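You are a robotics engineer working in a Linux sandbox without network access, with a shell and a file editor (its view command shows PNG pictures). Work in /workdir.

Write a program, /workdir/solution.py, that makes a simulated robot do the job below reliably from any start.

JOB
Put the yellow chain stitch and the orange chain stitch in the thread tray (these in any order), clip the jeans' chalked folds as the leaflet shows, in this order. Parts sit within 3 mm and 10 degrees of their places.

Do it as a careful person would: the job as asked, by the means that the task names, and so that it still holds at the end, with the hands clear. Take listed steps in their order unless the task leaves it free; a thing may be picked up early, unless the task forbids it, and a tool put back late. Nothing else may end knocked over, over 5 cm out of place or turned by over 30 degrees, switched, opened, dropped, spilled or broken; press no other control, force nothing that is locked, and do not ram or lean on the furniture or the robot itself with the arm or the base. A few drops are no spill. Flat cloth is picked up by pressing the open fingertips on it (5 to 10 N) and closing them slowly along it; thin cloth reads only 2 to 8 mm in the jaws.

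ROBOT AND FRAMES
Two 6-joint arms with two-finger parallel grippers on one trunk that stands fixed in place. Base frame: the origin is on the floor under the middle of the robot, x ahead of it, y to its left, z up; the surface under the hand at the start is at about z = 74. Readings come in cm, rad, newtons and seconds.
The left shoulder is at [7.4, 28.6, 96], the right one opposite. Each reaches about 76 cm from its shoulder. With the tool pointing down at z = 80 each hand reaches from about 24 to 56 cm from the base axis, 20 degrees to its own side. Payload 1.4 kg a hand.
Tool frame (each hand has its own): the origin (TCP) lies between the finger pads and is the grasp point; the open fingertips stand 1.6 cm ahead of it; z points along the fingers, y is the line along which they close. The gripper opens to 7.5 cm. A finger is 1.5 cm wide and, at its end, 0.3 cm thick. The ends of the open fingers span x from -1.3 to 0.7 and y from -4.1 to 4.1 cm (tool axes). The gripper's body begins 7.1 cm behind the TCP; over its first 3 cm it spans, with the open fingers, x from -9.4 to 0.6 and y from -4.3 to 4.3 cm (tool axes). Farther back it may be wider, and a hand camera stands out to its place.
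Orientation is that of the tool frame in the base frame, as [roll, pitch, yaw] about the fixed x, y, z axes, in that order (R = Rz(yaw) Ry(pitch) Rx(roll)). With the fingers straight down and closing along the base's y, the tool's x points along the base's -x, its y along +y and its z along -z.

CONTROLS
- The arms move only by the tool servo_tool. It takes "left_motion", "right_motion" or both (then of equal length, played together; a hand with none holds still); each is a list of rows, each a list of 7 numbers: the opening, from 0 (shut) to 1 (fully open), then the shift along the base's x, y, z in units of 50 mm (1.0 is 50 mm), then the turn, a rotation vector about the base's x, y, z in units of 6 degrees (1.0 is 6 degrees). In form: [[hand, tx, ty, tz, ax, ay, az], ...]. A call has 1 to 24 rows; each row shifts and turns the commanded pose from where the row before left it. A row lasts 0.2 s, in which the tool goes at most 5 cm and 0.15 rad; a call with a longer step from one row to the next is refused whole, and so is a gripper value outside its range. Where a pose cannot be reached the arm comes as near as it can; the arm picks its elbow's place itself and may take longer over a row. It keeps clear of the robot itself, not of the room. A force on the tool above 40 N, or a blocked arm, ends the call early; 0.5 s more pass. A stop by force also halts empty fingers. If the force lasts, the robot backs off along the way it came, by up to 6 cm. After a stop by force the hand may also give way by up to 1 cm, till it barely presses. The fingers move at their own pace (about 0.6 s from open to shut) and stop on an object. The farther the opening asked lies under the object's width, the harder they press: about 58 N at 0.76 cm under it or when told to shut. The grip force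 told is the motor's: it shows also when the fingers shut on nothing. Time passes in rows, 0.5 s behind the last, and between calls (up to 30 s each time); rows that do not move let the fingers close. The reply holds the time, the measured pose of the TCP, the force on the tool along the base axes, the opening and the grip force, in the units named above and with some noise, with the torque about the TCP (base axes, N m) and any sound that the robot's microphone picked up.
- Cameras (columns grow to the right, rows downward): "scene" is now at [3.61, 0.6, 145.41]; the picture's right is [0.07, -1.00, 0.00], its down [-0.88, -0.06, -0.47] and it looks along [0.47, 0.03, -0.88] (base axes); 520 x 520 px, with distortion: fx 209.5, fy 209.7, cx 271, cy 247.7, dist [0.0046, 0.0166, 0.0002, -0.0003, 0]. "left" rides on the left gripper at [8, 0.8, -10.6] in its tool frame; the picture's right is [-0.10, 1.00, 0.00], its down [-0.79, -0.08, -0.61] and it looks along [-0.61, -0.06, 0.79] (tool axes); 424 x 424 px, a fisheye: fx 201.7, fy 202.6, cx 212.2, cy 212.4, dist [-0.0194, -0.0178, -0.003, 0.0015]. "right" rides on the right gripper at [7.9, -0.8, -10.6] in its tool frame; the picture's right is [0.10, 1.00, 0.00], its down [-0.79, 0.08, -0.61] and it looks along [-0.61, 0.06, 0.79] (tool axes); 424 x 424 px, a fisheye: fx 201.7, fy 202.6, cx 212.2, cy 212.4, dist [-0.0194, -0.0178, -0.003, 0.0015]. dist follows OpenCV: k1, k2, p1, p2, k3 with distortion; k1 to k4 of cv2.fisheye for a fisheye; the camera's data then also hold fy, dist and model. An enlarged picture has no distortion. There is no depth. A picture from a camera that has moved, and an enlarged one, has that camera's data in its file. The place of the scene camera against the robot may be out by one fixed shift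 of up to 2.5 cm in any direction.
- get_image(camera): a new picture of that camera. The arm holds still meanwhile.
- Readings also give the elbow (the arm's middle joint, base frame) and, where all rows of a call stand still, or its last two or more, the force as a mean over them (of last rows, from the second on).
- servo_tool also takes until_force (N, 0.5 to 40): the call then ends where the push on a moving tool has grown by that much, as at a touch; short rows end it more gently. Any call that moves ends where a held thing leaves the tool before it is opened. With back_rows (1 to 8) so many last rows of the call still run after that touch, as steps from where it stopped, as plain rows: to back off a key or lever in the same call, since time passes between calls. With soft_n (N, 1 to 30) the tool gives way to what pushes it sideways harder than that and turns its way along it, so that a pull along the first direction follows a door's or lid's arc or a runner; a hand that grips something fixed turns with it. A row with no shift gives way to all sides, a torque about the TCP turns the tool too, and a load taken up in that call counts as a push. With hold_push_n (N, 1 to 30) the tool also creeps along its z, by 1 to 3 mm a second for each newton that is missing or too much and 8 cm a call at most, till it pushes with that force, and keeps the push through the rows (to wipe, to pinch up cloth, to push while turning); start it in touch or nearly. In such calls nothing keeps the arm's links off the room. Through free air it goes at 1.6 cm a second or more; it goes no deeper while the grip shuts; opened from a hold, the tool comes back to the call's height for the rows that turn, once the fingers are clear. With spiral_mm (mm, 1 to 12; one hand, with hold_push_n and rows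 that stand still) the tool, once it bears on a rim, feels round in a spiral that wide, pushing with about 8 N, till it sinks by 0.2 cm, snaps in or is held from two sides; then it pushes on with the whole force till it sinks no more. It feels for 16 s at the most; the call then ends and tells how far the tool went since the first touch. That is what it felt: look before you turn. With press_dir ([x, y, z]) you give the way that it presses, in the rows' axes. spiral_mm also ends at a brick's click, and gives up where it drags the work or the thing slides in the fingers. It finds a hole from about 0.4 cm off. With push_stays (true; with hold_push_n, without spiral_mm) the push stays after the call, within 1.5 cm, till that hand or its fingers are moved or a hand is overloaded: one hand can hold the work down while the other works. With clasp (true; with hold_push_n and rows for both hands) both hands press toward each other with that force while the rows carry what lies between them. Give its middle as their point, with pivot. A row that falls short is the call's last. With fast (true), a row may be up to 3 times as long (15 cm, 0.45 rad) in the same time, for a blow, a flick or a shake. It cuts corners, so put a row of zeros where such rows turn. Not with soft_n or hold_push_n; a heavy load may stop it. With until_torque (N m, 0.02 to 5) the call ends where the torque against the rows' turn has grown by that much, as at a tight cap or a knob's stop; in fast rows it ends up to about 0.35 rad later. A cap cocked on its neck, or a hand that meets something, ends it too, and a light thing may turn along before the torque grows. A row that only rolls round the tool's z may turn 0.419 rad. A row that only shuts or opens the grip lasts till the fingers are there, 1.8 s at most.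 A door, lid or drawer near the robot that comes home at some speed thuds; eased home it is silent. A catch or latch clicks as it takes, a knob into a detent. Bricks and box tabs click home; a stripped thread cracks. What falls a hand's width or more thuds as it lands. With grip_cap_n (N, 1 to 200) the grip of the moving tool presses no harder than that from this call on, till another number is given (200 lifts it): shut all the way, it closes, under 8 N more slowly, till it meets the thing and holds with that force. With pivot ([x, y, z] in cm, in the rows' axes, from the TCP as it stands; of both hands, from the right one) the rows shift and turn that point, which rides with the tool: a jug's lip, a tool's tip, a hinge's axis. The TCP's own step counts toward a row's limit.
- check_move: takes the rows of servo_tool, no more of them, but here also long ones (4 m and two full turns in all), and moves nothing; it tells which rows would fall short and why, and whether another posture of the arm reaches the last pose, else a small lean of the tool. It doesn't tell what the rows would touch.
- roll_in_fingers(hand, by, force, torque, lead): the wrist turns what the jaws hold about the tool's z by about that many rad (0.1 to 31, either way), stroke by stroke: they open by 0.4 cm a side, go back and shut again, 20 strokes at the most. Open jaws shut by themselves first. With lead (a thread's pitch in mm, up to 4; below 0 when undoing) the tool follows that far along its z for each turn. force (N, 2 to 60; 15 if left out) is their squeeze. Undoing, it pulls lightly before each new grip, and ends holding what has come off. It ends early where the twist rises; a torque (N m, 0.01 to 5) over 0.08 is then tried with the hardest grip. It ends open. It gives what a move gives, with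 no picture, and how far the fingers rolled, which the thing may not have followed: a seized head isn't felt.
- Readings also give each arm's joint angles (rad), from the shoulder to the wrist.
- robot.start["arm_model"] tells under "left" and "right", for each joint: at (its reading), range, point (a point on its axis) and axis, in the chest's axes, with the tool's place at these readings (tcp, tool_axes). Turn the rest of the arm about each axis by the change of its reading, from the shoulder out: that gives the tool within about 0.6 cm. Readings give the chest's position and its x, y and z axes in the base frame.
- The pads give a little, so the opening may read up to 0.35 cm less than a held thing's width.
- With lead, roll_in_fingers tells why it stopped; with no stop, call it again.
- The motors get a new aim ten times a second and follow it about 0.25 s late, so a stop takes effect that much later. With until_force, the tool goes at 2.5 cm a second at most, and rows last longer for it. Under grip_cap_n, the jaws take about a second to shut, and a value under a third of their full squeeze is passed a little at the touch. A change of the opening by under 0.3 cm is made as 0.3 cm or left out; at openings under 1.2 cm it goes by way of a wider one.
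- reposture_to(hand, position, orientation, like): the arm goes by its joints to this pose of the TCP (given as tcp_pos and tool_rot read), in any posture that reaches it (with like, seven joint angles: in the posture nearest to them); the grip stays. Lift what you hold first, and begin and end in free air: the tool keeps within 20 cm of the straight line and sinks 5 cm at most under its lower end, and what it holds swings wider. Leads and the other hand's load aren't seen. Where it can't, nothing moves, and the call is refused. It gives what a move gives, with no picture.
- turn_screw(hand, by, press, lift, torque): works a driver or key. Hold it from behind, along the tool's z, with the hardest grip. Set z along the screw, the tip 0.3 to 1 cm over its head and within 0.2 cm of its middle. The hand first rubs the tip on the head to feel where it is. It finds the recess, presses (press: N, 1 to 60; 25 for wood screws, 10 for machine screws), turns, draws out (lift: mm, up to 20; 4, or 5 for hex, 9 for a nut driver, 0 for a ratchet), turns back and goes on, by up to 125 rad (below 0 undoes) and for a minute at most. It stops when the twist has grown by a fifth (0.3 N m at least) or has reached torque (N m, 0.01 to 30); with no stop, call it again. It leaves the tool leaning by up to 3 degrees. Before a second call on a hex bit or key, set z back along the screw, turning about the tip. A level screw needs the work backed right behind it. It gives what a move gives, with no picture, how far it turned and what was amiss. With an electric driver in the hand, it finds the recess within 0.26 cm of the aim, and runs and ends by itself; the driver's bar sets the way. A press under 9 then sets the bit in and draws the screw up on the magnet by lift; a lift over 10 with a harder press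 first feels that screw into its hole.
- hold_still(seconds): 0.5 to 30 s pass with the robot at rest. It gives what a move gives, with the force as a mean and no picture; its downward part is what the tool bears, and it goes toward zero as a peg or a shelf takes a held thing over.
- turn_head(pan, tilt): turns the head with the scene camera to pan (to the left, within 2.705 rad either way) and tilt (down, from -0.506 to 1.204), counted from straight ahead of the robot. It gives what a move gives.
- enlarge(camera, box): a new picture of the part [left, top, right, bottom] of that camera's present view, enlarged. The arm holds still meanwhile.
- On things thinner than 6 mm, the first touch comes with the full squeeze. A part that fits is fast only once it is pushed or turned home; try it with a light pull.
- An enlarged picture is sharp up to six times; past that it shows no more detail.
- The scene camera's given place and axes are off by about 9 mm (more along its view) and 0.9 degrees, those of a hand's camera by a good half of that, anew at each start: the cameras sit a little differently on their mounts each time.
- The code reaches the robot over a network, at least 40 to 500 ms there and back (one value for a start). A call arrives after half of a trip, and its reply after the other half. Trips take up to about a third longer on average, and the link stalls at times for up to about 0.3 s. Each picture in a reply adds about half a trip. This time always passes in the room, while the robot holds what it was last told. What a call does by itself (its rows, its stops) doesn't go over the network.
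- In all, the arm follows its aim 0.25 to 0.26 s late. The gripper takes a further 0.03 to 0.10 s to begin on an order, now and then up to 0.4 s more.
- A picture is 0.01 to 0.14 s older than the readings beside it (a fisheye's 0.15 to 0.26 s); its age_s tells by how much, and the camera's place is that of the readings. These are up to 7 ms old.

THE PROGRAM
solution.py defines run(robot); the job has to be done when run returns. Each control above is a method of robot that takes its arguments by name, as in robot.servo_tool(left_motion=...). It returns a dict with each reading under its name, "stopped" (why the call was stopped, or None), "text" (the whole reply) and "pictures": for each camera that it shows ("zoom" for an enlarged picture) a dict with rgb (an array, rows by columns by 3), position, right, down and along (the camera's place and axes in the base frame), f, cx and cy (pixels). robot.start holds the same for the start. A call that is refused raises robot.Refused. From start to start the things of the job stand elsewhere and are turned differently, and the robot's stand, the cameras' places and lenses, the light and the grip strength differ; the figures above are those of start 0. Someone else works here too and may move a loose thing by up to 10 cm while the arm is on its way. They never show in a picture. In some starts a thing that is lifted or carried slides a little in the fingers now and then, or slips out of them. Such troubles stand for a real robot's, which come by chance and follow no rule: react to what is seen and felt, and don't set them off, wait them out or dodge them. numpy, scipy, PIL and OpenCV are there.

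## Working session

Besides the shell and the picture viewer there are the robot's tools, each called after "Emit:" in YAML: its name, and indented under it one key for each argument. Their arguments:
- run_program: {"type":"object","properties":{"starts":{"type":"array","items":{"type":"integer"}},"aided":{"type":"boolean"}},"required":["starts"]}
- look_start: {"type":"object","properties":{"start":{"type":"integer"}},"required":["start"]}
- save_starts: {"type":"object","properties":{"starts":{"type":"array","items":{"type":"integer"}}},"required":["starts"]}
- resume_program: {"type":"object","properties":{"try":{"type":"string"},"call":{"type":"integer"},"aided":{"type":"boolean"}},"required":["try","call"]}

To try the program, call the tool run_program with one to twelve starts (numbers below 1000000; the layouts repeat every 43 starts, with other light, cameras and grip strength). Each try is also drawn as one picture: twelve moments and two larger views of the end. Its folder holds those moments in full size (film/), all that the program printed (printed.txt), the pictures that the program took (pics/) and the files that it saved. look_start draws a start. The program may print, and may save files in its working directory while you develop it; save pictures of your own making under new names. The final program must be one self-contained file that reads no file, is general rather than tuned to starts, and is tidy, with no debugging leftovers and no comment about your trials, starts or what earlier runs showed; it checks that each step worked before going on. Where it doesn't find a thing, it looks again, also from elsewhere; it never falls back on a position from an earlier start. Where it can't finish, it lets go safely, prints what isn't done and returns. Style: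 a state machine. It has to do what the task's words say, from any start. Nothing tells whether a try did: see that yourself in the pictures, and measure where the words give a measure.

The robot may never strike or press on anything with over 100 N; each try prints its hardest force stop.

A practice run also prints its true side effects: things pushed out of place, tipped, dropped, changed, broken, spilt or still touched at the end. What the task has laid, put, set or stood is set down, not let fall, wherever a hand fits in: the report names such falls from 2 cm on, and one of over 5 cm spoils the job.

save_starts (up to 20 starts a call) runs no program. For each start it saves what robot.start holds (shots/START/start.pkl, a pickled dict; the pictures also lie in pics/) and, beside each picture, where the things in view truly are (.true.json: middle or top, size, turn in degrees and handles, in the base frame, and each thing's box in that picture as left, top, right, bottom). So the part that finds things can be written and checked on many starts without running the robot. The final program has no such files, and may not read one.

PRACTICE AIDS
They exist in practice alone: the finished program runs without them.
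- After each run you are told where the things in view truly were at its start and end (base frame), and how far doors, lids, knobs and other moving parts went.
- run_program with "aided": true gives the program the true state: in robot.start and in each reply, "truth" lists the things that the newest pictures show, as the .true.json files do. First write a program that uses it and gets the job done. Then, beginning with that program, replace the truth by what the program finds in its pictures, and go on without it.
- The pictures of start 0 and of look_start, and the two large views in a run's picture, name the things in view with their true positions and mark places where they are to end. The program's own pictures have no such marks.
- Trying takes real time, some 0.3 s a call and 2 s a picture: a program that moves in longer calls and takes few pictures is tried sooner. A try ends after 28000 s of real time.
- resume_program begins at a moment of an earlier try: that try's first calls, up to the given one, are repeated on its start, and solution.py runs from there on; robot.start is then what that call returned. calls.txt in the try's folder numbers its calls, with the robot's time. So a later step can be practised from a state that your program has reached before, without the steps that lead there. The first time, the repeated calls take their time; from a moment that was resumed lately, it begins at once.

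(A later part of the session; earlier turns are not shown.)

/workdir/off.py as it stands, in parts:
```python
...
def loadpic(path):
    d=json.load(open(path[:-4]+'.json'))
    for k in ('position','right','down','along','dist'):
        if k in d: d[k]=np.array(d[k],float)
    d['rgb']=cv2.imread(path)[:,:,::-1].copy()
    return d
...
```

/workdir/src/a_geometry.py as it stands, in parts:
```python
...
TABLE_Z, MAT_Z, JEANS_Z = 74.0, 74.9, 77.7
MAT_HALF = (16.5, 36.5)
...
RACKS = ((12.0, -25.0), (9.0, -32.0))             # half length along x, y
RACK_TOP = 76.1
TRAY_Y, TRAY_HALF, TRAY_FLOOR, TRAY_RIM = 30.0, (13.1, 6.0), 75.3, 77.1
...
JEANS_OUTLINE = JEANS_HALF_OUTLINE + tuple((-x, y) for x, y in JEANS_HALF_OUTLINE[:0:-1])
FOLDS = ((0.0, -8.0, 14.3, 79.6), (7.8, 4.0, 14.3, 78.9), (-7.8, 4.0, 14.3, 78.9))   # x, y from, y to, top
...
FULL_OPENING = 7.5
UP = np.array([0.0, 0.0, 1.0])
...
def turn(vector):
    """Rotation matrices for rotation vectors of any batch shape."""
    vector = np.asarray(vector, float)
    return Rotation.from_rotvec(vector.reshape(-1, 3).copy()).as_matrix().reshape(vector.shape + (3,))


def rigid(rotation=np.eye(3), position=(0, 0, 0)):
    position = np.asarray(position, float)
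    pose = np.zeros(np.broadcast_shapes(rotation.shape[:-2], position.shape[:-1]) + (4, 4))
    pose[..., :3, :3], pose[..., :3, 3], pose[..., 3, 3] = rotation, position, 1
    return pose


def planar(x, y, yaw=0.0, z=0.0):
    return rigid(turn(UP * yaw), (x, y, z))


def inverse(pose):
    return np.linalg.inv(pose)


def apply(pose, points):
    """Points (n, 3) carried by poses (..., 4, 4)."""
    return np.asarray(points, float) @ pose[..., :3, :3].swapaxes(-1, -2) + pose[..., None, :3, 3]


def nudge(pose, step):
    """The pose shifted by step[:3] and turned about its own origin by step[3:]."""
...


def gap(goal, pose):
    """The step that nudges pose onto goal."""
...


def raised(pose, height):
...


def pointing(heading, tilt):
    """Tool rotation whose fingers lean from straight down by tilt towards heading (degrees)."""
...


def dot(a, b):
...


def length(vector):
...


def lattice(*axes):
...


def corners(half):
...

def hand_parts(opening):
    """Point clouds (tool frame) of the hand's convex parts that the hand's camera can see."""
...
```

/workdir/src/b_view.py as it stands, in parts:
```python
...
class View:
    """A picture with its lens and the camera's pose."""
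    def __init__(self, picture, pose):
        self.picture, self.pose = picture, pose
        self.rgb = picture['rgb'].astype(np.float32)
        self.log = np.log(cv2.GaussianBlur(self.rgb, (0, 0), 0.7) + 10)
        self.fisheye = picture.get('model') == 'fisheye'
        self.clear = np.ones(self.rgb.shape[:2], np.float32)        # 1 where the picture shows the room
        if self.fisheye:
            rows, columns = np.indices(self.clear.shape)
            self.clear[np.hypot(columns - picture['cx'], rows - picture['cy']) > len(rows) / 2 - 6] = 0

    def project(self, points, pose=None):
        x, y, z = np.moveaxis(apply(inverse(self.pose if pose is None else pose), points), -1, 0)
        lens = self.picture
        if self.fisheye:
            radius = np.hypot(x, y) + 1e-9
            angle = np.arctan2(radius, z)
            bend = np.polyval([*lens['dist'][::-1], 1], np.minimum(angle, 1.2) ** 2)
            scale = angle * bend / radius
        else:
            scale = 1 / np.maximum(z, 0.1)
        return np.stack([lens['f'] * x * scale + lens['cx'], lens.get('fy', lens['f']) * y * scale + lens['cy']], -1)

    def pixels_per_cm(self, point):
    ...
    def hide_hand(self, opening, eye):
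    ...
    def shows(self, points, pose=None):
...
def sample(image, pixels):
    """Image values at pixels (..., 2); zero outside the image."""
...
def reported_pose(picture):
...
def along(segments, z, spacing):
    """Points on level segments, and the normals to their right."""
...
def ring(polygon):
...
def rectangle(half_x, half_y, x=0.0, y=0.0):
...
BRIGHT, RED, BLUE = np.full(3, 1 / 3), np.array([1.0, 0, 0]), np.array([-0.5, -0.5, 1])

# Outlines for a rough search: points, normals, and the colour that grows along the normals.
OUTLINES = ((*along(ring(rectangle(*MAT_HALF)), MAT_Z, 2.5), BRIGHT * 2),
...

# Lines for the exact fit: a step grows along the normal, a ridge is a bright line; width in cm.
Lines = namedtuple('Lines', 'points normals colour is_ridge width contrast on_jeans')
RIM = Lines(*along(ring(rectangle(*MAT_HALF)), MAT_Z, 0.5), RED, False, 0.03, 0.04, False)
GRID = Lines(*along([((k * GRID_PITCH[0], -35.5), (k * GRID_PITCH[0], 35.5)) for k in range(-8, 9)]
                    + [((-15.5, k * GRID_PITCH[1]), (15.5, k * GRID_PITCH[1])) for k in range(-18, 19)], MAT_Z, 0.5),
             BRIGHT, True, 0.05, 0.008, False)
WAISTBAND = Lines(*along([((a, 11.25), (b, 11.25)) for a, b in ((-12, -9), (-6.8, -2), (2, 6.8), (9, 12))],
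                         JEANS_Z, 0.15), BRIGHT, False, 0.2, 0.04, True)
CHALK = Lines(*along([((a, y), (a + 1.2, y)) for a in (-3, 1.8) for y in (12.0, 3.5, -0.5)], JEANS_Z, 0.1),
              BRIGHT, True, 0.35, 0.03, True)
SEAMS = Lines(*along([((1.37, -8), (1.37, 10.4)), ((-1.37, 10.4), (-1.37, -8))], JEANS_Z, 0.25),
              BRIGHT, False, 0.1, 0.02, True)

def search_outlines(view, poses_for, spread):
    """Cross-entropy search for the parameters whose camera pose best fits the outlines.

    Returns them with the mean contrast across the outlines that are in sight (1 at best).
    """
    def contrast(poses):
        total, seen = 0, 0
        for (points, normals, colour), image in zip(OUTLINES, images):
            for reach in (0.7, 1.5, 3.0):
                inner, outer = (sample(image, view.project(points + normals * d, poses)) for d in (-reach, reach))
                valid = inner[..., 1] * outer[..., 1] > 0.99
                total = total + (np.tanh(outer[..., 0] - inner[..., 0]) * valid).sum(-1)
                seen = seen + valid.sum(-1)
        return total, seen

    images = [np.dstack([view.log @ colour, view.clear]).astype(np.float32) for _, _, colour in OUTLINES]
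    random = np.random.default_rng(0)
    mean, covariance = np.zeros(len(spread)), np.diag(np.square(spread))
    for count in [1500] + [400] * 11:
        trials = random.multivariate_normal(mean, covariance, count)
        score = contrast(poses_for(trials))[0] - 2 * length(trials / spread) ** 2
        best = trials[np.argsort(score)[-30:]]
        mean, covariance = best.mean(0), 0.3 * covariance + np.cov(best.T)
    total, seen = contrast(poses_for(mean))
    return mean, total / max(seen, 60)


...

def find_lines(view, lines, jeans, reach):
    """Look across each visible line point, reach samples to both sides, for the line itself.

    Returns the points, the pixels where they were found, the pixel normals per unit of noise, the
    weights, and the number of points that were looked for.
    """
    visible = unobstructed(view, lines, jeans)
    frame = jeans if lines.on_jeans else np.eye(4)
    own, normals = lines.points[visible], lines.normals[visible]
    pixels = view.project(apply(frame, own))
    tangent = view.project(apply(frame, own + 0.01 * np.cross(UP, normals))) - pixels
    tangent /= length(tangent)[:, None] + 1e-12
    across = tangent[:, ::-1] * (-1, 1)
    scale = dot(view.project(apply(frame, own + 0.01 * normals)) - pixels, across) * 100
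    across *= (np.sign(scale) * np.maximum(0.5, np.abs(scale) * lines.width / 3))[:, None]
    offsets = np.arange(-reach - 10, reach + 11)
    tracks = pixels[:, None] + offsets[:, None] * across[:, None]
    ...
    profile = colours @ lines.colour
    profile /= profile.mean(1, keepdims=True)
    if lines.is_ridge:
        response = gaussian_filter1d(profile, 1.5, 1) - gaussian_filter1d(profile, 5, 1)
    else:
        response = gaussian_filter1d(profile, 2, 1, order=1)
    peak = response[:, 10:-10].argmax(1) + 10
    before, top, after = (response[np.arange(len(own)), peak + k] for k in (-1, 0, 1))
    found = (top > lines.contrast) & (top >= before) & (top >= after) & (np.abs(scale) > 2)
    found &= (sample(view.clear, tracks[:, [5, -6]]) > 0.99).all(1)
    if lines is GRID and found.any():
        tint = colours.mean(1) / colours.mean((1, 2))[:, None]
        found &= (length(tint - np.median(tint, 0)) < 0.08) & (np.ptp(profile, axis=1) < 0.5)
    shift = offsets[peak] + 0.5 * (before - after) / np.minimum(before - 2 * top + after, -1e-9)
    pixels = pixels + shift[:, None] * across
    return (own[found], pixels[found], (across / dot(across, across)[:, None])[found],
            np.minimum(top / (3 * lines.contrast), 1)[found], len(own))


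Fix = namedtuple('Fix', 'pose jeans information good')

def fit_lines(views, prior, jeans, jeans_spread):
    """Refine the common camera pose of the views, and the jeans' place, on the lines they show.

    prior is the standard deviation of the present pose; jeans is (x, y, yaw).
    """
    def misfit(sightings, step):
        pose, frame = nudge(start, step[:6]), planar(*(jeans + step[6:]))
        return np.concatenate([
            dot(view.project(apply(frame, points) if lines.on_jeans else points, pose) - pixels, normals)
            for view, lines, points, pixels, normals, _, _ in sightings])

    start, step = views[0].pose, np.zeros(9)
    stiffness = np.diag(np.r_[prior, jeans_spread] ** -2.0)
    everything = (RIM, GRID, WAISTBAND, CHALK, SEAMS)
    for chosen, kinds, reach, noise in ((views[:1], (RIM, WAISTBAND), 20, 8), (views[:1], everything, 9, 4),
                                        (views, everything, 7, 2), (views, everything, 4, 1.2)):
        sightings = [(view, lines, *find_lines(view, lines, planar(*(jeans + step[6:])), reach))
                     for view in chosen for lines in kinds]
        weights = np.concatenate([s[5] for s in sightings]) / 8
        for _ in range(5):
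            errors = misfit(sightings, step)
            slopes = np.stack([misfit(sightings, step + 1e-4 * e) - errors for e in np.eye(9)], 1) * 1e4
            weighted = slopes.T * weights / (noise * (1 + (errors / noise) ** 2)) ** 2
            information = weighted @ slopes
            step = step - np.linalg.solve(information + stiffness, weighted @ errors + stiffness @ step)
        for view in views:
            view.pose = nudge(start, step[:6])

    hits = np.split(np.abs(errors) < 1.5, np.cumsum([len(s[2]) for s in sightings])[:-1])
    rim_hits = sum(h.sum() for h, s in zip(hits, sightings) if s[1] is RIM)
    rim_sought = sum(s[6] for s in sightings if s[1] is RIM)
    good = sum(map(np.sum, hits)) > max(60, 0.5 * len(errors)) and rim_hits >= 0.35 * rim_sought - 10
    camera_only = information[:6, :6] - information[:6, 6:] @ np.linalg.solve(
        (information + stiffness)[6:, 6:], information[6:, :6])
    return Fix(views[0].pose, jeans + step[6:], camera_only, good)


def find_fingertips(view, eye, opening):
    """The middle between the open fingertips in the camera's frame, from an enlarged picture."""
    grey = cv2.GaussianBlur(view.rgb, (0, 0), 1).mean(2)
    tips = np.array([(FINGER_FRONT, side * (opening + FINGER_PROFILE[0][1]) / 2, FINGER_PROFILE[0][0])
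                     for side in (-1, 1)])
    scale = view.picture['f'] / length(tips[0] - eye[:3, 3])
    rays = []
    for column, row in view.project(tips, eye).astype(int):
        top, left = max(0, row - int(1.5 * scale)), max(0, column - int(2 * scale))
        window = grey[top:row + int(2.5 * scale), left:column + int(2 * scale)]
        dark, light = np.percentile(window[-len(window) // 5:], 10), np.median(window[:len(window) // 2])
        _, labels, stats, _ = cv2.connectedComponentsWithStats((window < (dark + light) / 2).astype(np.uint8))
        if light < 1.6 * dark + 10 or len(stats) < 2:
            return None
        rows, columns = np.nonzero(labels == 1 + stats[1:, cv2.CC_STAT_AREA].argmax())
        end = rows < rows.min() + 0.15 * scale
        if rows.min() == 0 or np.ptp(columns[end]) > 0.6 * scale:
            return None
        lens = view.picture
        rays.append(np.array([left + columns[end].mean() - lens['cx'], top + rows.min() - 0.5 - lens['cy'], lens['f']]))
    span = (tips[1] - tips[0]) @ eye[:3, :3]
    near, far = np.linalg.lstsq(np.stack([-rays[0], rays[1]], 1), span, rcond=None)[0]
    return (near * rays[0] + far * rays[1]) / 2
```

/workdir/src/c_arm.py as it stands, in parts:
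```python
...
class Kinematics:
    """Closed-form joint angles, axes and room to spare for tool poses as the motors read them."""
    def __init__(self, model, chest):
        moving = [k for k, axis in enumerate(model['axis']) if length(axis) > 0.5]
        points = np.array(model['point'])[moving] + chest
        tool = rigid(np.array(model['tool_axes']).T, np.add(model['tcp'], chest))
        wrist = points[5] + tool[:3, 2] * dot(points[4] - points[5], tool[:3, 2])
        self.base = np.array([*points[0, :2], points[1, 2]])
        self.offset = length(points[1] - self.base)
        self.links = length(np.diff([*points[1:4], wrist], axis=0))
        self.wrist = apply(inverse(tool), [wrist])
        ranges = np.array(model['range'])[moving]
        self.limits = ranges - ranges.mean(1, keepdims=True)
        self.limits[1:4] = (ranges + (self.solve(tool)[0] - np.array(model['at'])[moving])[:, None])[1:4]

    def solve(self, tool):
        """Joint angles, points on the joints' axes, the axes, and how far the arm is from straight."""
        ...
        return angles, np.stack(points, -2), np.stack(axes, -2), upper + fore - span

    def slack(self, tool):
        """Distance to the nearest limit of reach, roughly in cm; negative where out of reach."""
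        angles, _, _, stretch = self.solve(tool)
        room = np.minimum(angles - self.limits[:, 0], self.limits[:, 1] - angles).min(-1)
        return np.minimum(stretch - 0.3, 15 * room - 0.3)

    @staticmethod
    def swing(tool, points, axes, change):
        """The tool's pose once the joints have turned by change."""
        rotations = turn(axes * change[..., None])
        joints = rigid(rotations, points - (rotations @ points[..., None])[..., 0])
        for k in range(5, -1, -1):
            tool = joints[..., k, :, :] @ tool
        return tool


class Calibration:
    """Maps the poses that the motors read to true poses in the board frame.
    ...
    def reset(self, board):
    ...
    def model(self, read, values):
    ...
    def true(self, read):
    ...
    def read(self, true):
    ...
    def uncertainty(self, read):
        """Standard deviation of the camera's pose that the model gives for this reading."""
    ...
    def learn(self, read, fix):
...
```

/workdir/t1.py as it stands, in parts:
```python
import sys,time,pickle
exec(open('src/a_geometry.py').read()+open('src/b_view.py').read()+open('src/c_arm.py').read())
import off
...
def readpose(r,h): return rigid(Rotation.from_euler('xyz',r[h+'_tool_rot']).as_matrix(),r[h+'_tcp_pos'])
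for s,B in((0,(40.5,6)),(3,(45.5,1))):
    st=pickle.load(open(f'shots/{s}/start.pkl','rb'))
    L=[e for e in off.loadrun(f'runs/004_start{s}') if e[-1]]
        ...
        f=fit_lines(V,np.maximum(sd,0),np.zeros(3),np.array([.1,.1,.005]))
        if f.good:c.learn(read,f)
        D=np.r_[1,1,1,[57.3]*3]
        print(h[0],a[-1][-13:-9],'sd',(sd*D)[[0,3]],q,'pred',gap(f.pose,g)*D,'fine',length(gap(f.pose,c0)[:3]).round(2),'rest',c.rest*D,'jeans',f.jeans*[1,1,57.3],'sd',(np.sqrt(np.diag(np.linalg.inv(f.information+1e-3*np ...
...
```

```bash
cd /workdir; cat >> t1.py <<'E'
E
python3 - <<'E'
s=open('/workdir/t1.py').read()
s=s.replace("for s,B in(","ALL=[]\nfor s,B in(").replace("        if f.good:c.learn(read,f)\n","        if f.good:c.learn(read,f);ALL.append((a[-1],b[-1],f.pose,a[4][h+'_grip_width'],c.eye()))\n")
s+="pickle.dump(ALL,open('all.pkl','wb'))\n"
open('/workdir/t1.py','w').write(s)
E
python3 t1.py >/dev/null; cat > t2.py <<'E'
import pickle,collections
exec(open('src/a_geometry.py').read()+open('src/b_view.py').read()+open('src/c_arm.py').read())
import off
np.set_printoptions(precision=3,suppress=True,linewidth=220)
ALL=pickle.load(open('all.pkl','rb'))
acc=collections.defaultdict(list)
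for a,b,pose,w,eye in ALL:
    V=[View(off.loadpic(e),pose) for e in(a,b)]
    for v in V:v.hide_hand(w,eye)
    f=fit_lines(V,np.repeat([.3,.01],3),np.zeros(3),np.array([1,1,.05]))
    for v,kind in zip(V,('wide','zoom')):
        for name,lines in(('RIM',RIM),('GRID',GRID),('WAIST',WAISTBAND),('CHALK',CHALK),('SEAM',SEAMS)):
            P,px,n,wt,_=find_lines(v,lines,np.eye(4),6)
            if not len(P):continue
            idx=[np.argmin(length(lines.points-p)) for p in P];N=lines.normals[idx]
            e=dot(px-v.project(P),n);sc=dot(v.project(P+.01*N)-v.project(P),n)*100
            d=e/sc;ax=np.abs(N[:,1])>.5;c=np.where(ax,P[:,1],P[:,0]);d=d*N.sum(1)
            side=np.sign(np.where(ax,v.pose[1,3]-P[:,1],v.pose[0,3]-P[:,0]))
            for k in set(zip(ax,c.round(2),side)):
                m=(ax==k[0])&(c.round(2)==k[1])&(side==k[2])&(np.abs(e)<4)
                if m.sum()>5: acc[(name,kind,'xy'[int(k[0])],k[1],k[2] if name!='GRID' else 0)].append(np.median(d[m]))
for k in sorted(acc):
    if k[0]!='GRID':print(k,len(acc[k]),'%.3f +- %.3f'%(np.median(acc[k]),np.std(acc[k])))
for kind in('wide','zoom'):
  for ax in'xy':print(kind,ax,np.array([np.median(acc[k]) for k in sorted(acc) if k[:3]==('GRID',kind,ax)]))
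E
python3 t2.py
```

```text
('CHALK', 'wide', 'y', np.float64(-0.5), np.float64(-1.0)) 13 -0.088 +- 0.027
('CHALK', 'wide', 'y', np.float64(-0.5), np.float64(1.0)) 22 0.030 +- 0.087
('CHALK', 'wide', 'y', np.float64(3.5), np.float64(-1.0)) 7 -0.146 +- 0.042
('CHALK', 'wide', 'y', np.float64(3.5), np.float64(1.0)) 26 0.030 +- 0.069
('CHALK', 'wide', 'y', np.float64(12.0), np.float64(-1.0)) 12 -0.054 +- 0.081
('CHALK', 'wide', 'y', np.float64(12.0), np.float64(1.0)) 21 0.023 +- 0.032
('CHALK', 'zoom', 'y', np.float64(-0.5), np.float64(-1.0)) 4 -0.113 +- 0.045
('CHALK', 'zoom', 'y', np.float64(-0.5), np.float64(1.0)) 21 0.001 +- 0.082
('CHALK', 'zoom', 'y', np.float64(3.5), np.float64(-1.0)) 1 -0.064 +- 0.000
('CHALK', 'zoom', 'y', np.float64(3.5), np.float64(1.0)) 26 0.006 +- 0.049
('CHALK', 'zoom', 'y', np.float64(12.0), np.float64(-1.0)) 9 -0.011 +- 0.023
('CHALK', 'zoom', 'y', np.float64(12.0), np.float64(1.0)) 19 0.003 +- 0.015
('RIM', 'wide', 'x', np.float64(-16.5), np.float64(1.0)) 43 -0.028 +- 0.035
('RIM', 'wide', 'x', np.float64(16.5), np.float64(-1.0)) 59 -0.023 +- 0.052
('RIM', 'wide', 'y', np.float64(-36.5), np.float64(-1.0)) 2 -0.005 +- 0.000
('RIM', 'wide', 'y', np.float64(-36.5), np.float64(1.0)) 27 0.045 +- 0.035
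('RIM', 'wide', 'y', np.float64(36.5), np.float64(-1.0)) 2 -0.042 +- 0.004
('RIM', 'zoom', 'x', np.float64(-16.5), np.float64(1.0)) 35 -0.008 +- 0.011
('RIM', 'zoom', 'x', np.float64(16.5), np.float64(-1.0)) 53 0.036 +- 0.082
('RIM', 'zoom', 'y', np.float64(-36.5), np.float64(-1.0)) 2 0.011 +- 0.001
('RIM', 'zoom', 'y', np.float64(-36.5), np.float64(1.0)) 25 0.016 +- 0.010
('RIM', 'zoom', 'y', np.float64(36.5), np.float64(-1.0)) 3 0.004 +- 0.039
('SEAM', 'wide', 'x', np.float64(-1.37), np.float64(-1.0)) 30 -0.085 +- 0.099
('SEAM', 'wide', 'x', np.float64(-1.37), np.float64(1.0)) 4 -0.061 +- 0.037
('SEAM', 'wide', 'x', np.float64(1.37), np.float64(-1.0)) 8 0.038 +- 0.041
('SEAM', 'wide', 'x', np.float64(1.37), np.float64(1.0)) 4 0.025 +- 0.027
('SEAM', 'zoom', 'x', np.float64(-1.37), np.float64(-1.0)) 27 -0.015 +- 0.089
('SEAM', 'zoom', 'x', np.float64(-1.37), np.float64(1.0)) 4 0.100 +- 0.032
('SEAM', 'zoom', 'x', np.float64(1.37), np.float64(-1.0)) 8 -0.026 +- 0.040
('SEAM', 'zoom', 'x', np.float64(1.37), np.float64(1.0)) 4 0.018 +- 0.025
('WAIST', 'wide', 'y', np.float64(11.25), np.float64(-1.0)) 9 -0.097 +- 0.052
('WAIST', 'wide', 'y', np.float64(11.25), np.float64(1.0)) 25 0.017 +- 0.047
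('WAIST', 'zoom', 'y', np.float64(11.25), np.float64(-1.0)) 8 -0.041 +- 0.068
('WAIST', 'zoom', 'y', np.float64(11.25), np.float64(1.0)) 25 -0.022 +- 0.027
wide x [ 0.003  0.007 -0.006 -0.031 -0.019 -0.025 -0.018 -0.01  -0.001 -0.042 -0.035 -0.02  -0.03  -0.025 -0.049 -0.053 -0.042]
wide y [-0.067 -0.009  0.008  0.028  0.071  0.091 -0.041 -0.037 -0.01  -0.011 -0.006 -0.006  0.02  -0.02  -0.024 -0.017  0.002]
zoom x [ 0.011  0.018  0.021 -0.011 -0.002  0.     0.011  0.015  0.025 -0.008 -0.003  0.009  0.013  0.025 -0.005  0.001  0.007]
zoom y [-0.016  0.001  0.024  0.05   0.     0.019 -0.034 -0.01   0.009 -0.     0.028 -0.019  0.001  0.016 -0.015]
```

```bash
cd /workdir; cat > t3.py <<'E'
import pickle,collections
exec(open('src/a_geometry.py').read()+open('src/b_view.py').read()+open('src/c_arm.py').read())
import off
np.set_printoptions(precision=3,suppress=True,linewidth=220)
ALL=pickle.load(open('all.pkl','rb'))
out=collections.defaultdict(list)
for a,b,pose,w,eye in ALL:
    V=[View(off.loadpic(e),pose) for e in(a,b)]
    for v in V:v.hide_hand(w,eye)
    # same points seen in both pictures: difference of the rays, in wide pixels
    S=[find_lines(v,GRID,np.eye(4),5) for v in V]
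    k0={tuple(p):i for i,p in enumerate(S[0][0])};I=[(k0[tuple(p)],j) for j,p in enumerate(S[1][0]) if tuple(p) in k0]
    if len(I)<150:continue
    i,j=np.array(I).T;P=S[0][0][i];N=GRID.normals[[np.argmin(length(GRID.points-p)) for p in P]]
    d=[dot(s[1][k]-v.project(P),s[2][k])/(dot(v.project(P+.01*N)-v.project(P),s[2][k])*100) for v,s,k in zip(V,S,(i,j))]
    n=S[0][2][i];n=n/length(n)[:,None];uv=V[0].project(P)
    e=(d[0]-d[1])*dot(V[0].project(P+.01*N)-uv,n)*100
    A=np.c_[n,dot(n,uv-212)/100]
    r=least_squares(lambda z:A@z-e,np.zeros(3),loss='cauchy',f_scale=.3).x
    out[a[:16]+a[-9:-4]].append(np.r_[r,V[1].picture['f']])
for k,v in out.items():print(k,len(v),np.median(v,0),np.std(v,0))
E
python3 t3.py; cat runs/004_start0/pics/003_left.json runs/004_start0/pics/004_zoom.json; grep -n "zoom\|enlarge" runs/004_start0/solution.py
```

```text
runs/004_start0/_left 14 [ -0.308  -0.308  -0.014 221.3  ] [0.224 0.177 0.092 0.   ]
runs/004_start0/right 14 [ -0.327  -0.192  -0.078 221.3  ] [0.096 0.122 0.047 0.   ]
runs/004_start3/_left 13 [ -0.29   -0.254   0.013 221.3  ] [0.207 0.197 0.119 0.   ]
runs/004_start3/right 14 [ -0.363  -0.17   -0.063 221.3  ] [0.091 0.116 0.071 0.   ]
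{"position": [41.27, 35.89, 102.6], "right": [0.995, -0.0996, -0.0025], "down": [-0.0773, -0.7887, 0.6098], "along": [-0.0627, -0.6066, -0.7925], "f": 201.7, "cx": 212.2, "cy": 212.4, "fy": 202.6, "dist": [-0.0194, -0.0178, -0.003, 0.0015], "model": "fisheye", "age_s": 0.231}37:    def zoom(s, c, u, v, half): return s.call('enlarge', camera=c, box=[int(u - half), int(v - half), int(u + half), int(v + half)])['pictures']['zoom']
44:        b.pic(h); b.zoom(h, 212, 165, 115)
56:        b.call('enlarge', camera='scene', box=box)cat: runs/004_start0/pics/004_zoom.json: No such file or directory
```

```bash
cd /workdir; python3 - <<'E'
s=open('src/b_view.py').read()
s=s.replace("""        return np.stack([lens['f'] * x * scale + lens['cx'], lens.get('fy', lens['f']) * y * scale + lens['cy']], -1)
""","""        return np.stack([lens['f'] * x * scale, lens.get('fy', lens['f']) * y * scale], -1) + self.centre
""").replace("""        self.fisheye = picture.get('model') == 'fisheye'
""","""        self.fisheye = picture.get('model') == 'fisheye'
        self.centre = np.array([picture['cx'], picture['cy']]) - 0.5
""").replace("""            rows, columns = np.indices(self.clear.shape)
            self.clear[np.hypot(columns - picture['cx'], rows - picture['cy']) > len(rows) / 2 - 6] = 0
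""","""            self.clear[length(np.indices(self.clear.shape).T - self.centre) > len(self.clear) / 2 - 6] = 0
""").replace("""        lens = view.picture
        rays.append(np.array([left + columns[end].mean() - lens['cx'], top + rows.min() - 0.5 - lens['cy'], lens['f']]))
""","""        rays.append(np.r_[(left + columns[end].mean(), top + rows.min() - 0.5) - view.centre, view.picture['f']])
""")
a=s.index('# Outlines for a rough');b=s.index('# Lines for the exact')
s=s[:a]+'''# Outlines for a rough search, each in its thing's frame: points, normals, the colour that grows along them.
OUTLINES = {'board': (*along(ring(rectangle(*MAT_HALF)), MAT_Z, 2.5), BRIGHT * 2),
            'jeans': (*along(ring(JEANS_OUTLINE), MAT_Z + 1.4, 2.5), BLUE * -6),
            'tray': (*along(ring(rectangle(*TRAY_HALF)), TRAY_RIM - 1, 2.5), BRIGHT * -2)}

'''+s[b:]
s=s.replace("""along([((a, 11.25), (b, 11.25)) for a, b in ((-12, -9), (-6.8, -2), (2, 6.8), (9, 12))],
                         JEANS_Z, 0.15)""","""along([((a, 11.22), (b, 11.22)) for a, b in ((-12, -9), (-6.8, -2), (2, 6.8), (9, 12))],
                         JEANS_Z - 0.05, 0.15)""").replace("for y in (12.0, 3.5, -0.5)], JEANS_Z, 0.1)","for y in (12.0, 3.47, -0.53)], JEANS_Z - 0.05, 0.1)")
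a=s.index('def search_outlines');b=s.index('def find_lines')
s=s[:a]+'''def search_outlines(view, frames, poses_for, spread):
    """Cross-entropy search for the parameters whose camera pose best fits the things' outlines.

    frames gives each thing's pose by name. Returns the parameters, and the mean contrast across the
    outlines that are in sight (1 at best).
    """
    def contrast(poses):
        total, seen = 0, 0
        for name, frame in frames.items():
            points, normals, _ = OUTLINES[name]
            for reach in (0.7, 1.5, 3.0):
                inner, outer = (sample(images[name], view.project(apply(frame, points + normals * d), poses))
                                for d in (-reach, reach))
                valid = inner[..., 1] * outer[..., 1] > 0.99
                total = total + (np.tanh(outer[..., 0] - inner[..., 0]) * valid).sum(-1)
                seen = seen + valid.sum(-1)
        return total, seen

    images = {name: np.dstack([view.log @ OUTLINES[name][2], view.clear]).astype(np.float32) for name in frames}
    random = np.random.default_rng(0)
    mean, covariance = np.zeros(len(spread)), np.diag(np.square(spread))
    for count in [1500] + [400] * 11:
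        trials = random.multivariate_normal(mean, covariance, count)
        score = contrast(poses_for(trials))[0] - length(trials / spread) ** 2
        best = trials[np.argsort(score)[-30:]]
        mean, covariance = best.mean(0), 0.3 * covariance + np.cov(best.T)
    total, seen = contrast(poses_for(mean))
    return mean, total / max(seen, 60)


def unobstructed(view, lines, frames):
    """Which points of the lines the camera should see."""
    points = apply(frames['jeans'], lines.points) if lines.on_jeans else lines.points
    visible, camera = view.shows(points), view.pose[:3, 3]
    if lines is SEAMS:
        visible &= dot(camera - points, lines.normals) > -0.1 * (camera[2] - JEANS_Z)
    if not lines.on_jeans:
        for share in (0.1, 0.6):
            ray = points + (camera - points) * share * (JEANS_Z - MAT_Z) / (camera[2] - MAT_Z)
            visible &= (np.abs(apply(inverse(frames['jeans']), ray)[:, :2] - (0, -1.5)) > (15.3, 16.6)).any(1)
            visible &= (np.abs(apply(inverse(frames['tray']), ray)[:, :2]) > TRAY_HALF).any(1)
    return visible


'''+s[b:]
s=s.replace("def find_lines(view, lines, jeans, reach):","def find_lines(view, lines, frames, reach):").replace("""    visible = unobstructed(view, lines, jeans)
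    frame = jeans if lines.on_jeans else np.eye(4)
""","""    visible = unobstructed(view, lines, frames)
    frame = frames['jeans' if lines.on_jeans else 'board']
""").replace("(top >= after) & (np.abs(scale) > 2)\n","(top >= after)\n    found &= np.abs(scale) > (1.5 / lines.width if lines.on_jeans else 2)\n")
s=s.replace("def fit_lines(views, prior, jeans, jeans_spread):","def fit_lines(views, prior, frames, jeans_spread):").replace("""    prior is the standard deviation of the present pose; jeans is (x, y, yaw).
""","""    prior and jeans_spread are the standard deviations of the present pose and of the jeans' x, y and yaw.
""").replace("nudge(start, step[:6]), planar(*(jeans + step[6:]))","nudge(start, step[:6]), frames['jeans'] @ planar(step[6:])").replace("""        sightings = [(view, lines, *find_lines(view, lines, planar(*(jeans + step[6:])), reach))
                     for view in chosen for lines in kinds]
""","""        present = dict(frames, jeans=frames['jeans'] @ planar(step[6:]))
        sightings = [(view, lines, *find_lines(view, lines, present, reach)) for view in chosen for lines in kinds]
""").replace("Fix(views[0].pose, jeans + step[6:], camera_only, good)","Fix(views[0].pose, frames['jeans'] @ planar(step[6:]), camera_only, good)")
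open('src/b_view.py','w').write(s)
s=open('src/a_geometry.py').read()
s=s.replace('''def planar(x, y, yaw=0.0, z=0.0):
    return rigid(turn(UP * yaw), (x, y, z))
''','''def planar(place):
    """Poses for places (x, y, yaw)."""
    place = np.asarray(place, float)
    return rigid(turn(place * UP), place * (1, 1, 0))
''')
open('src/a_geometry.py','w').write(s)
s=open('src/c_arm.py').read()
s=s.replace("""        self.limits[1:4] = (ranges + (self.solve(tool)[0] - np.array(model['at'])[moving])[:, None])[1:4]
""","""        self.reference = (tool, *self.solve(tool)[:3])
        self.limits[1:4] = (ranges + (self.reference[1] - np.array(model['at'])[moving])[:, None])[1:4]
        self.limits[2, 0] = 0.2
""").replace("""    @staticmethod
    def swing(""","""    def forward(self, angles):
        \"\"\"The tool's pose for these angles, each kept within its range.\"\"\"
        tool, known, points, axes = self.reference
        return self.swing(tool, points, axes, np.clip(angles, *(self.limits + (0.015, -0.015)).T) - known)

    def within_reach(self, tool):
        return np.where(self.slack(tool)[..., None, None] > 0, tool, self.forward(self.solve(tool)[0]))

    @staticmethod
    def swing(""").replace("""        room = np.minimum(angles - self.limits[:, 0], self.limits[:, 1] - angles).min(-1)
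""","""        room = np.minimum(angles - self.limits[:, 0], self.limits[:, 1] - angles)[..., [0, 1, 3, 4, 5]].min(-1)
""").replace("np.minimum(stretch - 0.3, 15 * room - 0.3)","np.minimum(np.minimum(stretch, 15 * room), 15 * (self.limits[2, 1] - angles[..., 2])) - 0.3")
s+='''
def straight(start, goal, pace=1.0):
    """Poses along a straight move, about pace cm apart; the start itself is left out."""
    step = gap(goal, start)
    count = max(1, int(np.ceil(max(length(step[:3]) / pace, length(step[3:]) / 0.1))))
    return nudge(start, np.linspace(0, 1, count + 1)[1:, None] * step)


class Blocked(Exception):
    """A move did not get where it was meant to."""


class Arm:
    """Moves one hand. Its methods take true poses; the rows sent to the robot are worked out from them."""

    def __init__(self, robot, side):
        self.robot, self.side, self.readings = robot, side, robot.start
        self.kinematics = Kinematics(robot.start['arm_model'][side], robot.start['chest position'])
        eye = inverse(self.reading()) @ reported_pose(robot.start['pictures'][side])
        self.calibration = Calibration(self.kinematics, eye)
        self.command, self.opening = self.reading(), self.width()
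        self.parked = False

    def reading(self):
        rotation = Rotation.from_euler('xyz', self.readings[self.side + '_tool_rot']).as_matrix()
        return rigid(rotation, self.readings[self.side + '_tcp_pos'])

    def width(self):
        return self.readings[self.side + '_grip_width']

    def pose(self):
        return self.calibration.true(self.reading())

    def slack(self, poses):
        return self.kinematics.slack(self.calibration.read(poses))

    def play(self, commands, **options):
        """Send commanded poses, one a row. Raises Blocked where the arm stops or stays far behind."""
        self.parked = False
        for first in range(0, len(commands), 24):
            chunk = np.array([self.command, *commands[first:first + 24]])
            steps = gap(chunk[1:], chunk[:-1]) / np.repeat([5, np.radians(6)], 3)
            rows = [[min(self.opening / FULL_OPENING, 1.0), *map(float, step)] for step in steps]
            self.readings = self.robot.servo_tool(**{self.side + '_motion': rows}, **options)
            self.command = chunk[-1]
            lag = gap(self.command, self.reading())
            if self.readings['stopped'] or length(lag[:3]) > 2.5 or length(lag[3:]) > 0.15:
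                self.command = self.reading()
                raise Blocked(self.readings['stopped'] or 'the hand stayed behind')

    def grip(self, opening, **options):
        self.opening = opening
        self.play([self.command] * 2, **options)

    def wait(self, seconds):
        self.readings = self.robot.hold_still(seconds=seconds)

    def glide(self, goal, pace=1.0):
        """Move straight."""
        path = self.kinematics.within_reach(straight(self.command, self.calibration.read(goal), pace))
        self.play([*path, path[-1]])

    def settle(self, goal, tolerance=0.06, axes=(1, 1, 1)):
        """Lead the command past the goal until friction lets the hand arrive. Tells whether it did."""
        target = self.calibration.read(goal)
        for attempt in range(6):
            error = gap(target, self.reading())[:3] * axes
            if length(error) < tolerance or attempt == 5:
                break
            command = rigid(position=error) @ self.command
            if length(gap(command, target)[:3] * axes) > 1.0:
                break
            self.play([command] * 2)
        return length(error) < 2 * tolerance

    def arc(self, start, goal):
        """Commands for a swing by the joints that sags no lower than the straight line."""
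        first, last = self.kinematics.solve(np.array([start, goal]))[0]
        share = np.linspace(0, 1, 41)[:, None]
        path = self.kinematics.forward(first + share * (last - first))
        steps = gap(path[1:], path[:-1])
        count = 2 + int(60 * max(length(steps[:, :3]).max() / 3.6, length(steps[:, 3:]).max() / 0.12))
        share = np.linspace(0, 1, count + 1)[1:, None]
        share = share ** 2 * (3 - 2 * share)
        path = self.kinematics.forward(first + share * (last - first))
        floor = start[2, 3] + share[:, 0] * (goal[2, 3] - start[2, 3])
        return self.kinematics.within_reach(raised(path, np.maximum(0, floor - path[:, 2, 3])))

    def travel(self, goal, clearance):
        """Go up, across and down to goal, no higher than needed. clearance rates a path of true poses."""
        start, goal = self.command, self.kinematics.within_reach(self.calibration.read(goal))
        for level in min(start[2, 3], goal[2, 3]) + np.arange(0, 30):
            a, b = (self.kinematics.within_reach(raised(pose, max(0, level - pose[2, 3]))) for pose in (start, goal))
            across = self.arc(a, b)
            if clearance(self.calibration.true(np.array([a, *across]))) > 1.2:
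                break
        path = list(across)
        if length(gap(a, start)) > 0.01:
            path = [*self.kinematics.within_reach(straight(start, a, 1.5)), a] + path
        if length(gap(b, goal)) > 0.01:
            path += [b, *self.kinematics.within_reach(straight(b, goal, 1.5))]
        self.play(path + [goal])

'''
open('src/c_arm.py','w').write(s)
E
cat > src/d_terrain.py <<'E'

# ---------------------------------------------------------------- what stands in the way

class Terrain:
    """Height maps of the table: ground is what a clip stands on, solid is all that a hand must clear."""
    CELL, CORNER, SHAPE = 0.25, np.array([-80.0, -100.0]), (560, 800)

    def __init__(self, frames, base, clips=()):
        self.ground = np.full(self.SHAPE, TABLE_Z, np.float32)
        self.fill(self.ground, rectangle(MAT_HALF[0] + 0.5, MAT_HALF[1] + 0.5), MAT_Z)
        self.fill(self.ground, rectangle(*TRAY_HALF), TRAY_FLOOR, frames['tray'])
        self.fill(self.ground, JEANS_OUTLINE, JEANS_Z, frames['jeans'])
        self.fixed = self.ground.copy()
        for half, y in RACKS:
            self.fill(self.fixed, rectangle(half, 0.15, y=y), RACK_TOP)
        self.fill(self.fixed, rectangle(*TRAY_HALF), TRAY_RIM, frames['tray'])
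        self.fixed[self.cells(rectangle(*np.subtract(TRAY_HALF, 0.9)), frames['tray'])] = TRAY_FLOOR
        for x, first, last, top in FOLDS:
            self.fill(self.fixed, rectangle(0.15, (last - first) / 2, x, (first + last) / 2), top, frames['jeans'])
        self.solid = self.fixed.copy()
        self.fill(self.solid, rectangle(12, 46, 4), 86, base)                  # the slab that carries the arms
        self.fill(self.solid, rectangle(15, 45, 35, 25), 101)                  # the leaflet behind the board
        self.fill(self.solid, rectangle(70, 15, -10, -79), 200)                # the wall on the right
        for clip in clips:
            points = apply(clip.pose, corners(clip.size / 2))
            self.fill(self.solid, cv2.convexHull(np.float32(points[:, :2]))[:, 0], points[:, 2].max())
        self.grown = {}

    def cells(self, polygon, frame):
        points = apply(frame, np.c_[polygon, np.zeros(len(polygon))])[:, :2]
        mask = np.zeros(self.SHAPE, np.uint8)
        cv2.fillPoly(mask, [np.round((points - self.CORNER)[:, ::-1] / self.CELL * 8).astype(np.int32)], 1, shift=3)
        return mask > 0

    def fill(self, heights, polygon, z, frame=np.eye(4)):
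        np.maximum(heights, z, out=heights, where=self.cells(polygon, frame))

    def height(self, heights, points):
        index = np.clip(np.round((points[..., :2] - self.CORNER) / self.CELL), 0, np.subtract(self.SHAPE, 1)).astype(int)
        return heights[index[..., 0], index[..., 1]]

    def clearance(self, poses, points, margin):
        """For each pose, the least height of the points over whatever lies within margin beside them."""
        if margin not in self.grown:
            size = 2 * round(margin / self.CELL) + 1
            self.grown[margin] = cv2.dilate(self.solid, cv2.getStructuringElement(cv2.MORPH_ELLIPSE, (size, size)))
        points = apply(poses, points)
        return (points[..., 2] - self.height(self.grown[margin], points)).min(-1)


def hand_points(arm, opening):
    """Points (tool frame) on the fingers, the hand's body, the camera and its stalk."""
    eye = arm.calibration.eye()
    camera = apply(eye, lattice((-1.8, 0, 1.8), (-1.8, 0, 1.8), (-2.5, 0.5)))
    return np.vstack([*hand_parts(opening), camera, np.linspace(eye[:3, 3], (0, 0, -13), 6)])

E
cat > src/dev_survey.py <<'E'
import pickle
np.set_printoptions(precision=2,suppress=True,linewidth=220)
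DEG=np.r_[1,1,1,[57.3]*3]
class Spy:
    def __init__(s,robot):
        s.r=robot;s.start=robot.start;s.Refused=robot.Refused;s.n=0;s.truth={};s.calls=0;s.t=0
    def __getattr__(s,name):
        def f(**k):
            r=getattr(s.r,name)(**k);s.calls+=1;s.t=r.get('time_s',s.t)
            for p in r.get('pictures',{}).values(): p['n']=s.n;s.n+=1
            if 'truth' in r: s.truth=r['truth']
            extra=[l for l in r['text'].split('\n') if not l.startswith(('left_','right_','chest','head','time_s','left joints','right joints'))]
            if name=='servo_tool' and (extra or r['stopped']): print('   !!',s.calls,r['stopped'],extra)
            return r
        return f
class J:
    def __init__(self,robot):
        self.robot=robot;self.arms={s:Arm(robot,s) for s in('left','right')}
        self.frames={'board':np.eye(4),'jeans':np.eye(4),'tray':planar((0,TRAY_Y,0))};self.base=np.eye(4);self.log=[]
    def enlarge(self,camera,view,points):
        px=view.project(points);n=len(view.rgb)
        half=np.clip(np.ptp(px,axis=0).max()/2,n/12,n*.4);c=np.clip((px.max(0)+px.min(0))/2,half,n-half)
        return View(self.robot.enlarge(camera=camera,box=[int(v) for v in(*(c-half),*(c+half))])['pictures']['zoom'],view.pose)
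    def save(self,tag,views,**k):
        self.log.append(dict(tag=tag,n=[v.picture['n'] for v in views],pose=views[0].pose,base=self.base,truth=self.robot.truth,**k));pickle.dump(self.log,open('log.pkl','wb'))
    def look(self,arm,focus=None,radius=4,tag=''):
        read,cal=arm.reading(),arm.calibration;sd=cal.uncertainty(read);g=cal.model(read,cal.values)@cal.eye()
        V=[View(self.robot.get_image(camera=arm.side)['pictures'][arm.side],g)];V[0].hide_hand(arm.width(),cal.eye());q=0
        if sd[:3].max()+20*sd[3:].max()>.9:
            m,q=search_outlines(V[0],self.frames,lambda d:nudge(g,d),sd*1.2);V[0].pose=nudge(g,m)
        if focus is not None:
            V.append(self.enlarge(arm.side,V[0],focus+radius*np.r_[np.eye(3),-np.eye(3)]));V[1].hide_hand(arm.width(),cal.eye())
        f=fit_lines(V,sd,self.frames,[.03,.03,.001])
        if f.good: cal.learn(read,f);self.frames['jeans']=f.jeans
        print(self.robot.calls,arm.side,tag,'q%.2f'%q,'pred',gap(f.pose,g)*DEG,'rest',cal.rest*DEG,'jeans',(gap(f.jeans,np.eye(4))*DEG)[[0,1,5]],f.good)
        self.save(tag,V,eye=cal.eye(),w=arm.width(),side=arm.side,read=read,good=f.good)
        return V
    def go(self,arm,goal):
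        T=Terrain(self.frames,self.base);T.solid[:]=np.maximum(T.solid,80.5);P=hand_points(arm,arm.opening)
        arm.travel(goal,lambda p:T.clearance(p,P,1.0).min())
    def park(self,arm):
        s=1 if arm.side=='left' else -1
        goal=rigid(pointing(30*s,15),(28,43*s,101));p=arm.arc(arm.command,goal);arm.play([*p,goal])
    def viewpoint(self,arm,point,heading,tilt,distance):
        H=lattice(np.arange(-120,121,10),np.arange(-10,41,5),[distance-3,distance,distance+3])
        R=pointing(H[:,0],H[:,1]);eye=arm.calibration.eye()[:3,3]
        P=rigid(R,point-(R@(eye+H[:,2:]*np.array([-.26,0,.966]))[...,None])[...,0])
        T=Terrain(self.frames,self.base)
        cost=((H-(heading,tilt,distance))/(20,10,3))**2;cost=cost.sum(1)+1e3*(arm.slack(P)<.5)+1e3*(T.clearance(P,hand_points(arm,arm.opening),1.)<4)
        return P[cost.argmin()]
def run(robot):
    robot=Spy(robot);j=J(robot);L,R=j.arms['left'],j.arms['right']
    for a in(L,R): j.park(a)
    robot.turn_head(pan=0,tilt=1.05)
    p=robot.get_image(camera='scene')['pictures']['scene'];cam=reported_pose(p);v=View(p,cam)
    z=j.enlarge('scene',v,lattice((20,70),(-60,50),(75,)))
    m,q=search_outlines(z,j.frames,lambda d:inverse(planar(d+(43,0,0)))@cam,np.array([10,12,.1]))
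    board=planar(m+(43,0,0));j.base=inverse(board);z.pose=j.base@cam
    z2=j.enlarge('scene',z,lattice((-20,20),(-58,-15),(76,)))
    f=fit_lines([z,z2],np.repeat([1.5,.02],3),j.frames,[.03,.03,.001])
    print('board',m+(43,0,0),q,[t['centre'] for t in robot.truth if 'board' in t['name']],f.good,gap(f.pose,j.base@cam)*DEG);j.save('scene',[z,z2])
    B=[np.array(t['centre'])*(1,1,0) for t in robot.truth if 'board' in t['name']][0]
    clips=[(t['name'],np.array(t['centre'])-B) for t in robot.truth if 'clip' in t['name']]
    for name in('jeans','tray'):
        print(name,search_outlines(z,{name:np.eye(4)},lambda d:inverse(j.frames[name]@planar(d))@z.pose,np.array([6,6,.3])))
    for arm,tour in((L,[((0,20),0,10,28),((0,18),-60,10,24),((0,20),40,25,22),((0,8),-20,30,22),((0,16),-90,15,20)]),
                    (R,[((0,-26),0,10,28),((0,-30),60,10,24),((0,-30),-60,20,24),((-3,-20),30,30,22),((0,0),80,20,22)])):
        arm.calibration.reset(board)
        for xy,h,t,d in tour:
            j.go(arm,j.viewpoint(arm,np.array([*xy,75]),h,t,d));V=j.look(arm,np.array([*xy,75]),10,'tour')
            eye=arm.calibration.eye();tz=j.enlarge(arm.side,View(V[0].picture,eye),lattice((.65,),(-5.5,5.5),(1.6,)))
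            tips=find_fingertips(tz,eye,arm.width());j.save('tips',[tz],eye=eye,w=arm.width(),side=arm.side)
            print('   tips',tips,apply(inverse(eye),Calibration.TIPS)[0],arm.width())
            if tips is not None: arm.calibration.tips.append(tips)
        if arm is L:
            j.go(L,j.viewpoint(L,np.array([0,15,77]),-70,10,17));j.look(L,np.array([0,15,77]),5,'thread');j.park(L)
    R.opening=2.6
    for name,c in clips[2:]:
        for h in(-20,50):
            j.go(R,j.viewpoint(R,c,h,10,19));j.look(R,c,3.5,'clip')
    print('time',robot.t)
E
cat src/a_geometry.py src/b_view.py src/c_arm.py src/d_terrain.py src/dev_survey.py > solution.py; python3 -c "import solution"
```

```text
(no output)
```

Emit:
run_program:
  starts: [6]
  aided: true

```text
start 6: the program ran to its end; ended at 150 s after 97 calls; force stops 0; side effects: none; picture: runs/011_start6/film.png
truly, at the start (base frame, cm): yellow chain stitch middle [34.1, -3.9, 77.5]; tray top [35.5, 21.0, 75.3], turned 0.0 degrees; red fold clip middle [25.5, -34.0, 77.2], turned 0.0 degrees; red fold clip middle [30.5, -34.0, 77.2], turned 0.0 degrees; red fold clip middle [35.5, -34.0, 77.2], turned 0.0 degrees; red fold clip middle [40.5, -34.0, 77.2], turned 0.0 degrees; red fold clip middle [45.5, -34.0, 77.2], turned 0.0 degrees; green dart clip middle [21.4, -42.8, 76.7], turned 14.0 degrees; green dart clip middle [33.9, -48.6, 74.6], turned 66.0 degrees; green dart clip middle [48.5, -36.6, 76.7], turned 65.0 degrees; green dart clip middle [38.3, -38.8, 76.7], turned -10.0 degrees; jeans on the padded form middle [35.5, -10.5, 77.2], turned -90.0 degrees; unpicking board middle [35.5, -9.0, 75.0], turned -90.0 degrees; thread tray middle [35.5, 21.0, 76.0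], turned 0.0 degrees; taking-in leaflet middle [66.2, -15.9, 87.3], turned -92.0 degrees
truly, at the end (base frame, cm): yellow chain stitch middle [34.1, -3.9, 77.5]; tray top [35.5, 21.0, 75.3], turned 0.0 degrees; orange chain stitch middle [36.9, -3.9, 77.5]; red fold clip middle [25.5, -34.0, 77.2], turned 0.0 degrees; red fold clip middle [30.5, -34.0, 77.2], turned 0.0 degrees; red fold clip middle [35.5, -34.0, 77.2], turned 0.0 degrees; red fold clip middle [40.5, -34.0, 77.2], turned 0.0 degrees; red fold clip middle [45.5, -34.0, 77.2], turned 0.0 degrees; green dart clip middle [21.4, -42.8, 76.7], turned 14.0 degrees; green dart clip middle [33.9, -48.6, 74.6], turned 66.0 degrees; green dart clip middle [48.5, -36.6, 76.7], turned 65.0 degrees; green dart clip middle [38.3, -38.8, 76.7], turned -10.0 degrees; jeans on the padded form middle [35.5, -10.5, 77.2], turned -90.0 degrees; unpicking board middle [35.5, -9.0, 75.0], turned -90.0 degrees; thread tray middle [35.5, 21.0, 76.0], turned 0.0 degrees; taking-in leaflet middle [66.2, -15.9, 87.3], turned -92.0 degrees
.16 13.48] 7.51
45 right tour q0.00 pred [ 0.05  0.12  0.02  0.17 -0.24  0.03] rest [ 0.53  0.21 -0.08 -0.01  0.09  0.24] jeans [-0.   -0.02  0.  ] True
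   tips [-0.21 -2.15 13.51] [ 0.65 -2.45 13.45] 7.51
49 right tour q0.00 pred [-0.24 -0.07 -0.32 -0.68 -0.13 -0.11] rest [-0.02 -0.16  0.02 -0.16 -0.02 -0.23] jeans [-0.   -0.02  0.  ] True
   tips [-1.56 -3.62 17.44] [-0.21 -2.16 13.49] 7.51
53 right tour q0.00 pred [-0.01 -0.35 -0.17 -0.37 -0.08 -0.3 ] rest [ 0.01 -0.05 -0.19 -0.14 -0.27 -0.23] jeans [ 0.   -0.02  0.  ] True
   tips None [-0.22 -2.44 13.51] 7.51
57 right clip q0.00 pred [-0.05  0.17  0.01  0.13 -0.05  0.24] rest [-0.03  0.17 -0.    0.1  -0.05  0.2 ] jeans [ 0.   -0.02  0.  ] True
60 right clip q0.00 pred [-0.04 -0.09 -0.03 -0.16 -0.15 -0.15] rest [ 0.   -0.11 -0.03 -0.12 -0.11 -0.12] jeans [ 0.   -0.02  0.  ] True
63 right clip q0.00 pred [-0.03  0.18  0.04  0.12  0.07  0.21] rest [-0.03  0.17  0.01  0.1   0.05  0.17] jeans [ 0.   -0.02  0.  ] True
66 right clip q0.00 pred [-0.03 -0.13 -0.05 -0.14 -0.09 -0.11] rest [-0.   -0.13 -0.05 -0.12 -0.07 -0.09] jeans [ 0.   -0.02  0.  ] True
69 right clip q0.00 pred [-0.04  0.19  0.04  0.15 -0.06  0.16] rest [-0.03  0.17  0.02  0.14 -0.05  0.13] jeans [ 0.   -0.02  0.  ] True
72 right clip q0.00 pred [-0.07 -0.16 -0.03 -0.16 -0.13 -0.04] rest [-0.04 -0.15 -0.03 -0.14 -0.11 -0.03] jeans [ 0.   -0.02  0.  ] True
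75 right clip q0.00 pred [-0.08  0.02  0.03  0.32 -0.18  0.03] rest [-0.03  0.03  0.02  0.25 -0.15  0.03] jeans [ 0.   -0.02  0.  ] True
78 right clip q0.00 pred [-0.04 -0.18  0.01 -0.2  -0.14 -0.15] rest [-0.01 -0.15 -0.01 -0.13 -0.11 -0.14] jeans [ 0.   -0.02  0.  ] True
81 right clip q0.00 pred [-0.11  0.03 -0.1   0.06 -0.13 -0.03] rest [-0.07  0.03 -0.07  0.05 -0.14 -0.03] jeans [ 0.   -0.02  0.  ] True
84 right clip q0.00 pred [-0.01 -0.16 -0.08 -0.09 -0.09  0.  ] rest [ 0.01 -0.14 -0.07 -0.08 -0.06  0.  ] jeans [ 0.   -0.02  0.  ] True
87 right clip q0.00 pred [-0.13  0.14  0.07  0.1  -0.03  0.1 ] rest [-0.1   0.14  0.05  0.1  -0.04  0.09] jeans [ 0.   -0.02  0.  ] True
91 right clip q0.00 pred [-0.06 -0.17 -0.04 -0.03 -0.02 -0.03] rest [-0.05 -0.15 -0.03 -0.03 -0.03 -0.02] jeans [ 0.   -0.02  0.  ] True
94 right clip q0.00 pred [-0.04  0.06  0.01  0.21  0.01  0.06] rest [-0.03  0.1   0.    0.19  0.01  0.06] jeans [ 0.   -0.02  0.  ] True
97 right clip q0.00 pred [ 0.01 -0.16 -0.06 -0.03 -0.07 -0.03] rest [ 0.02 -0.15 -0.06 -0.03 -0.06 -0.03] jeans [ 0.   -0.02  0.  ] True
time 149.5
```

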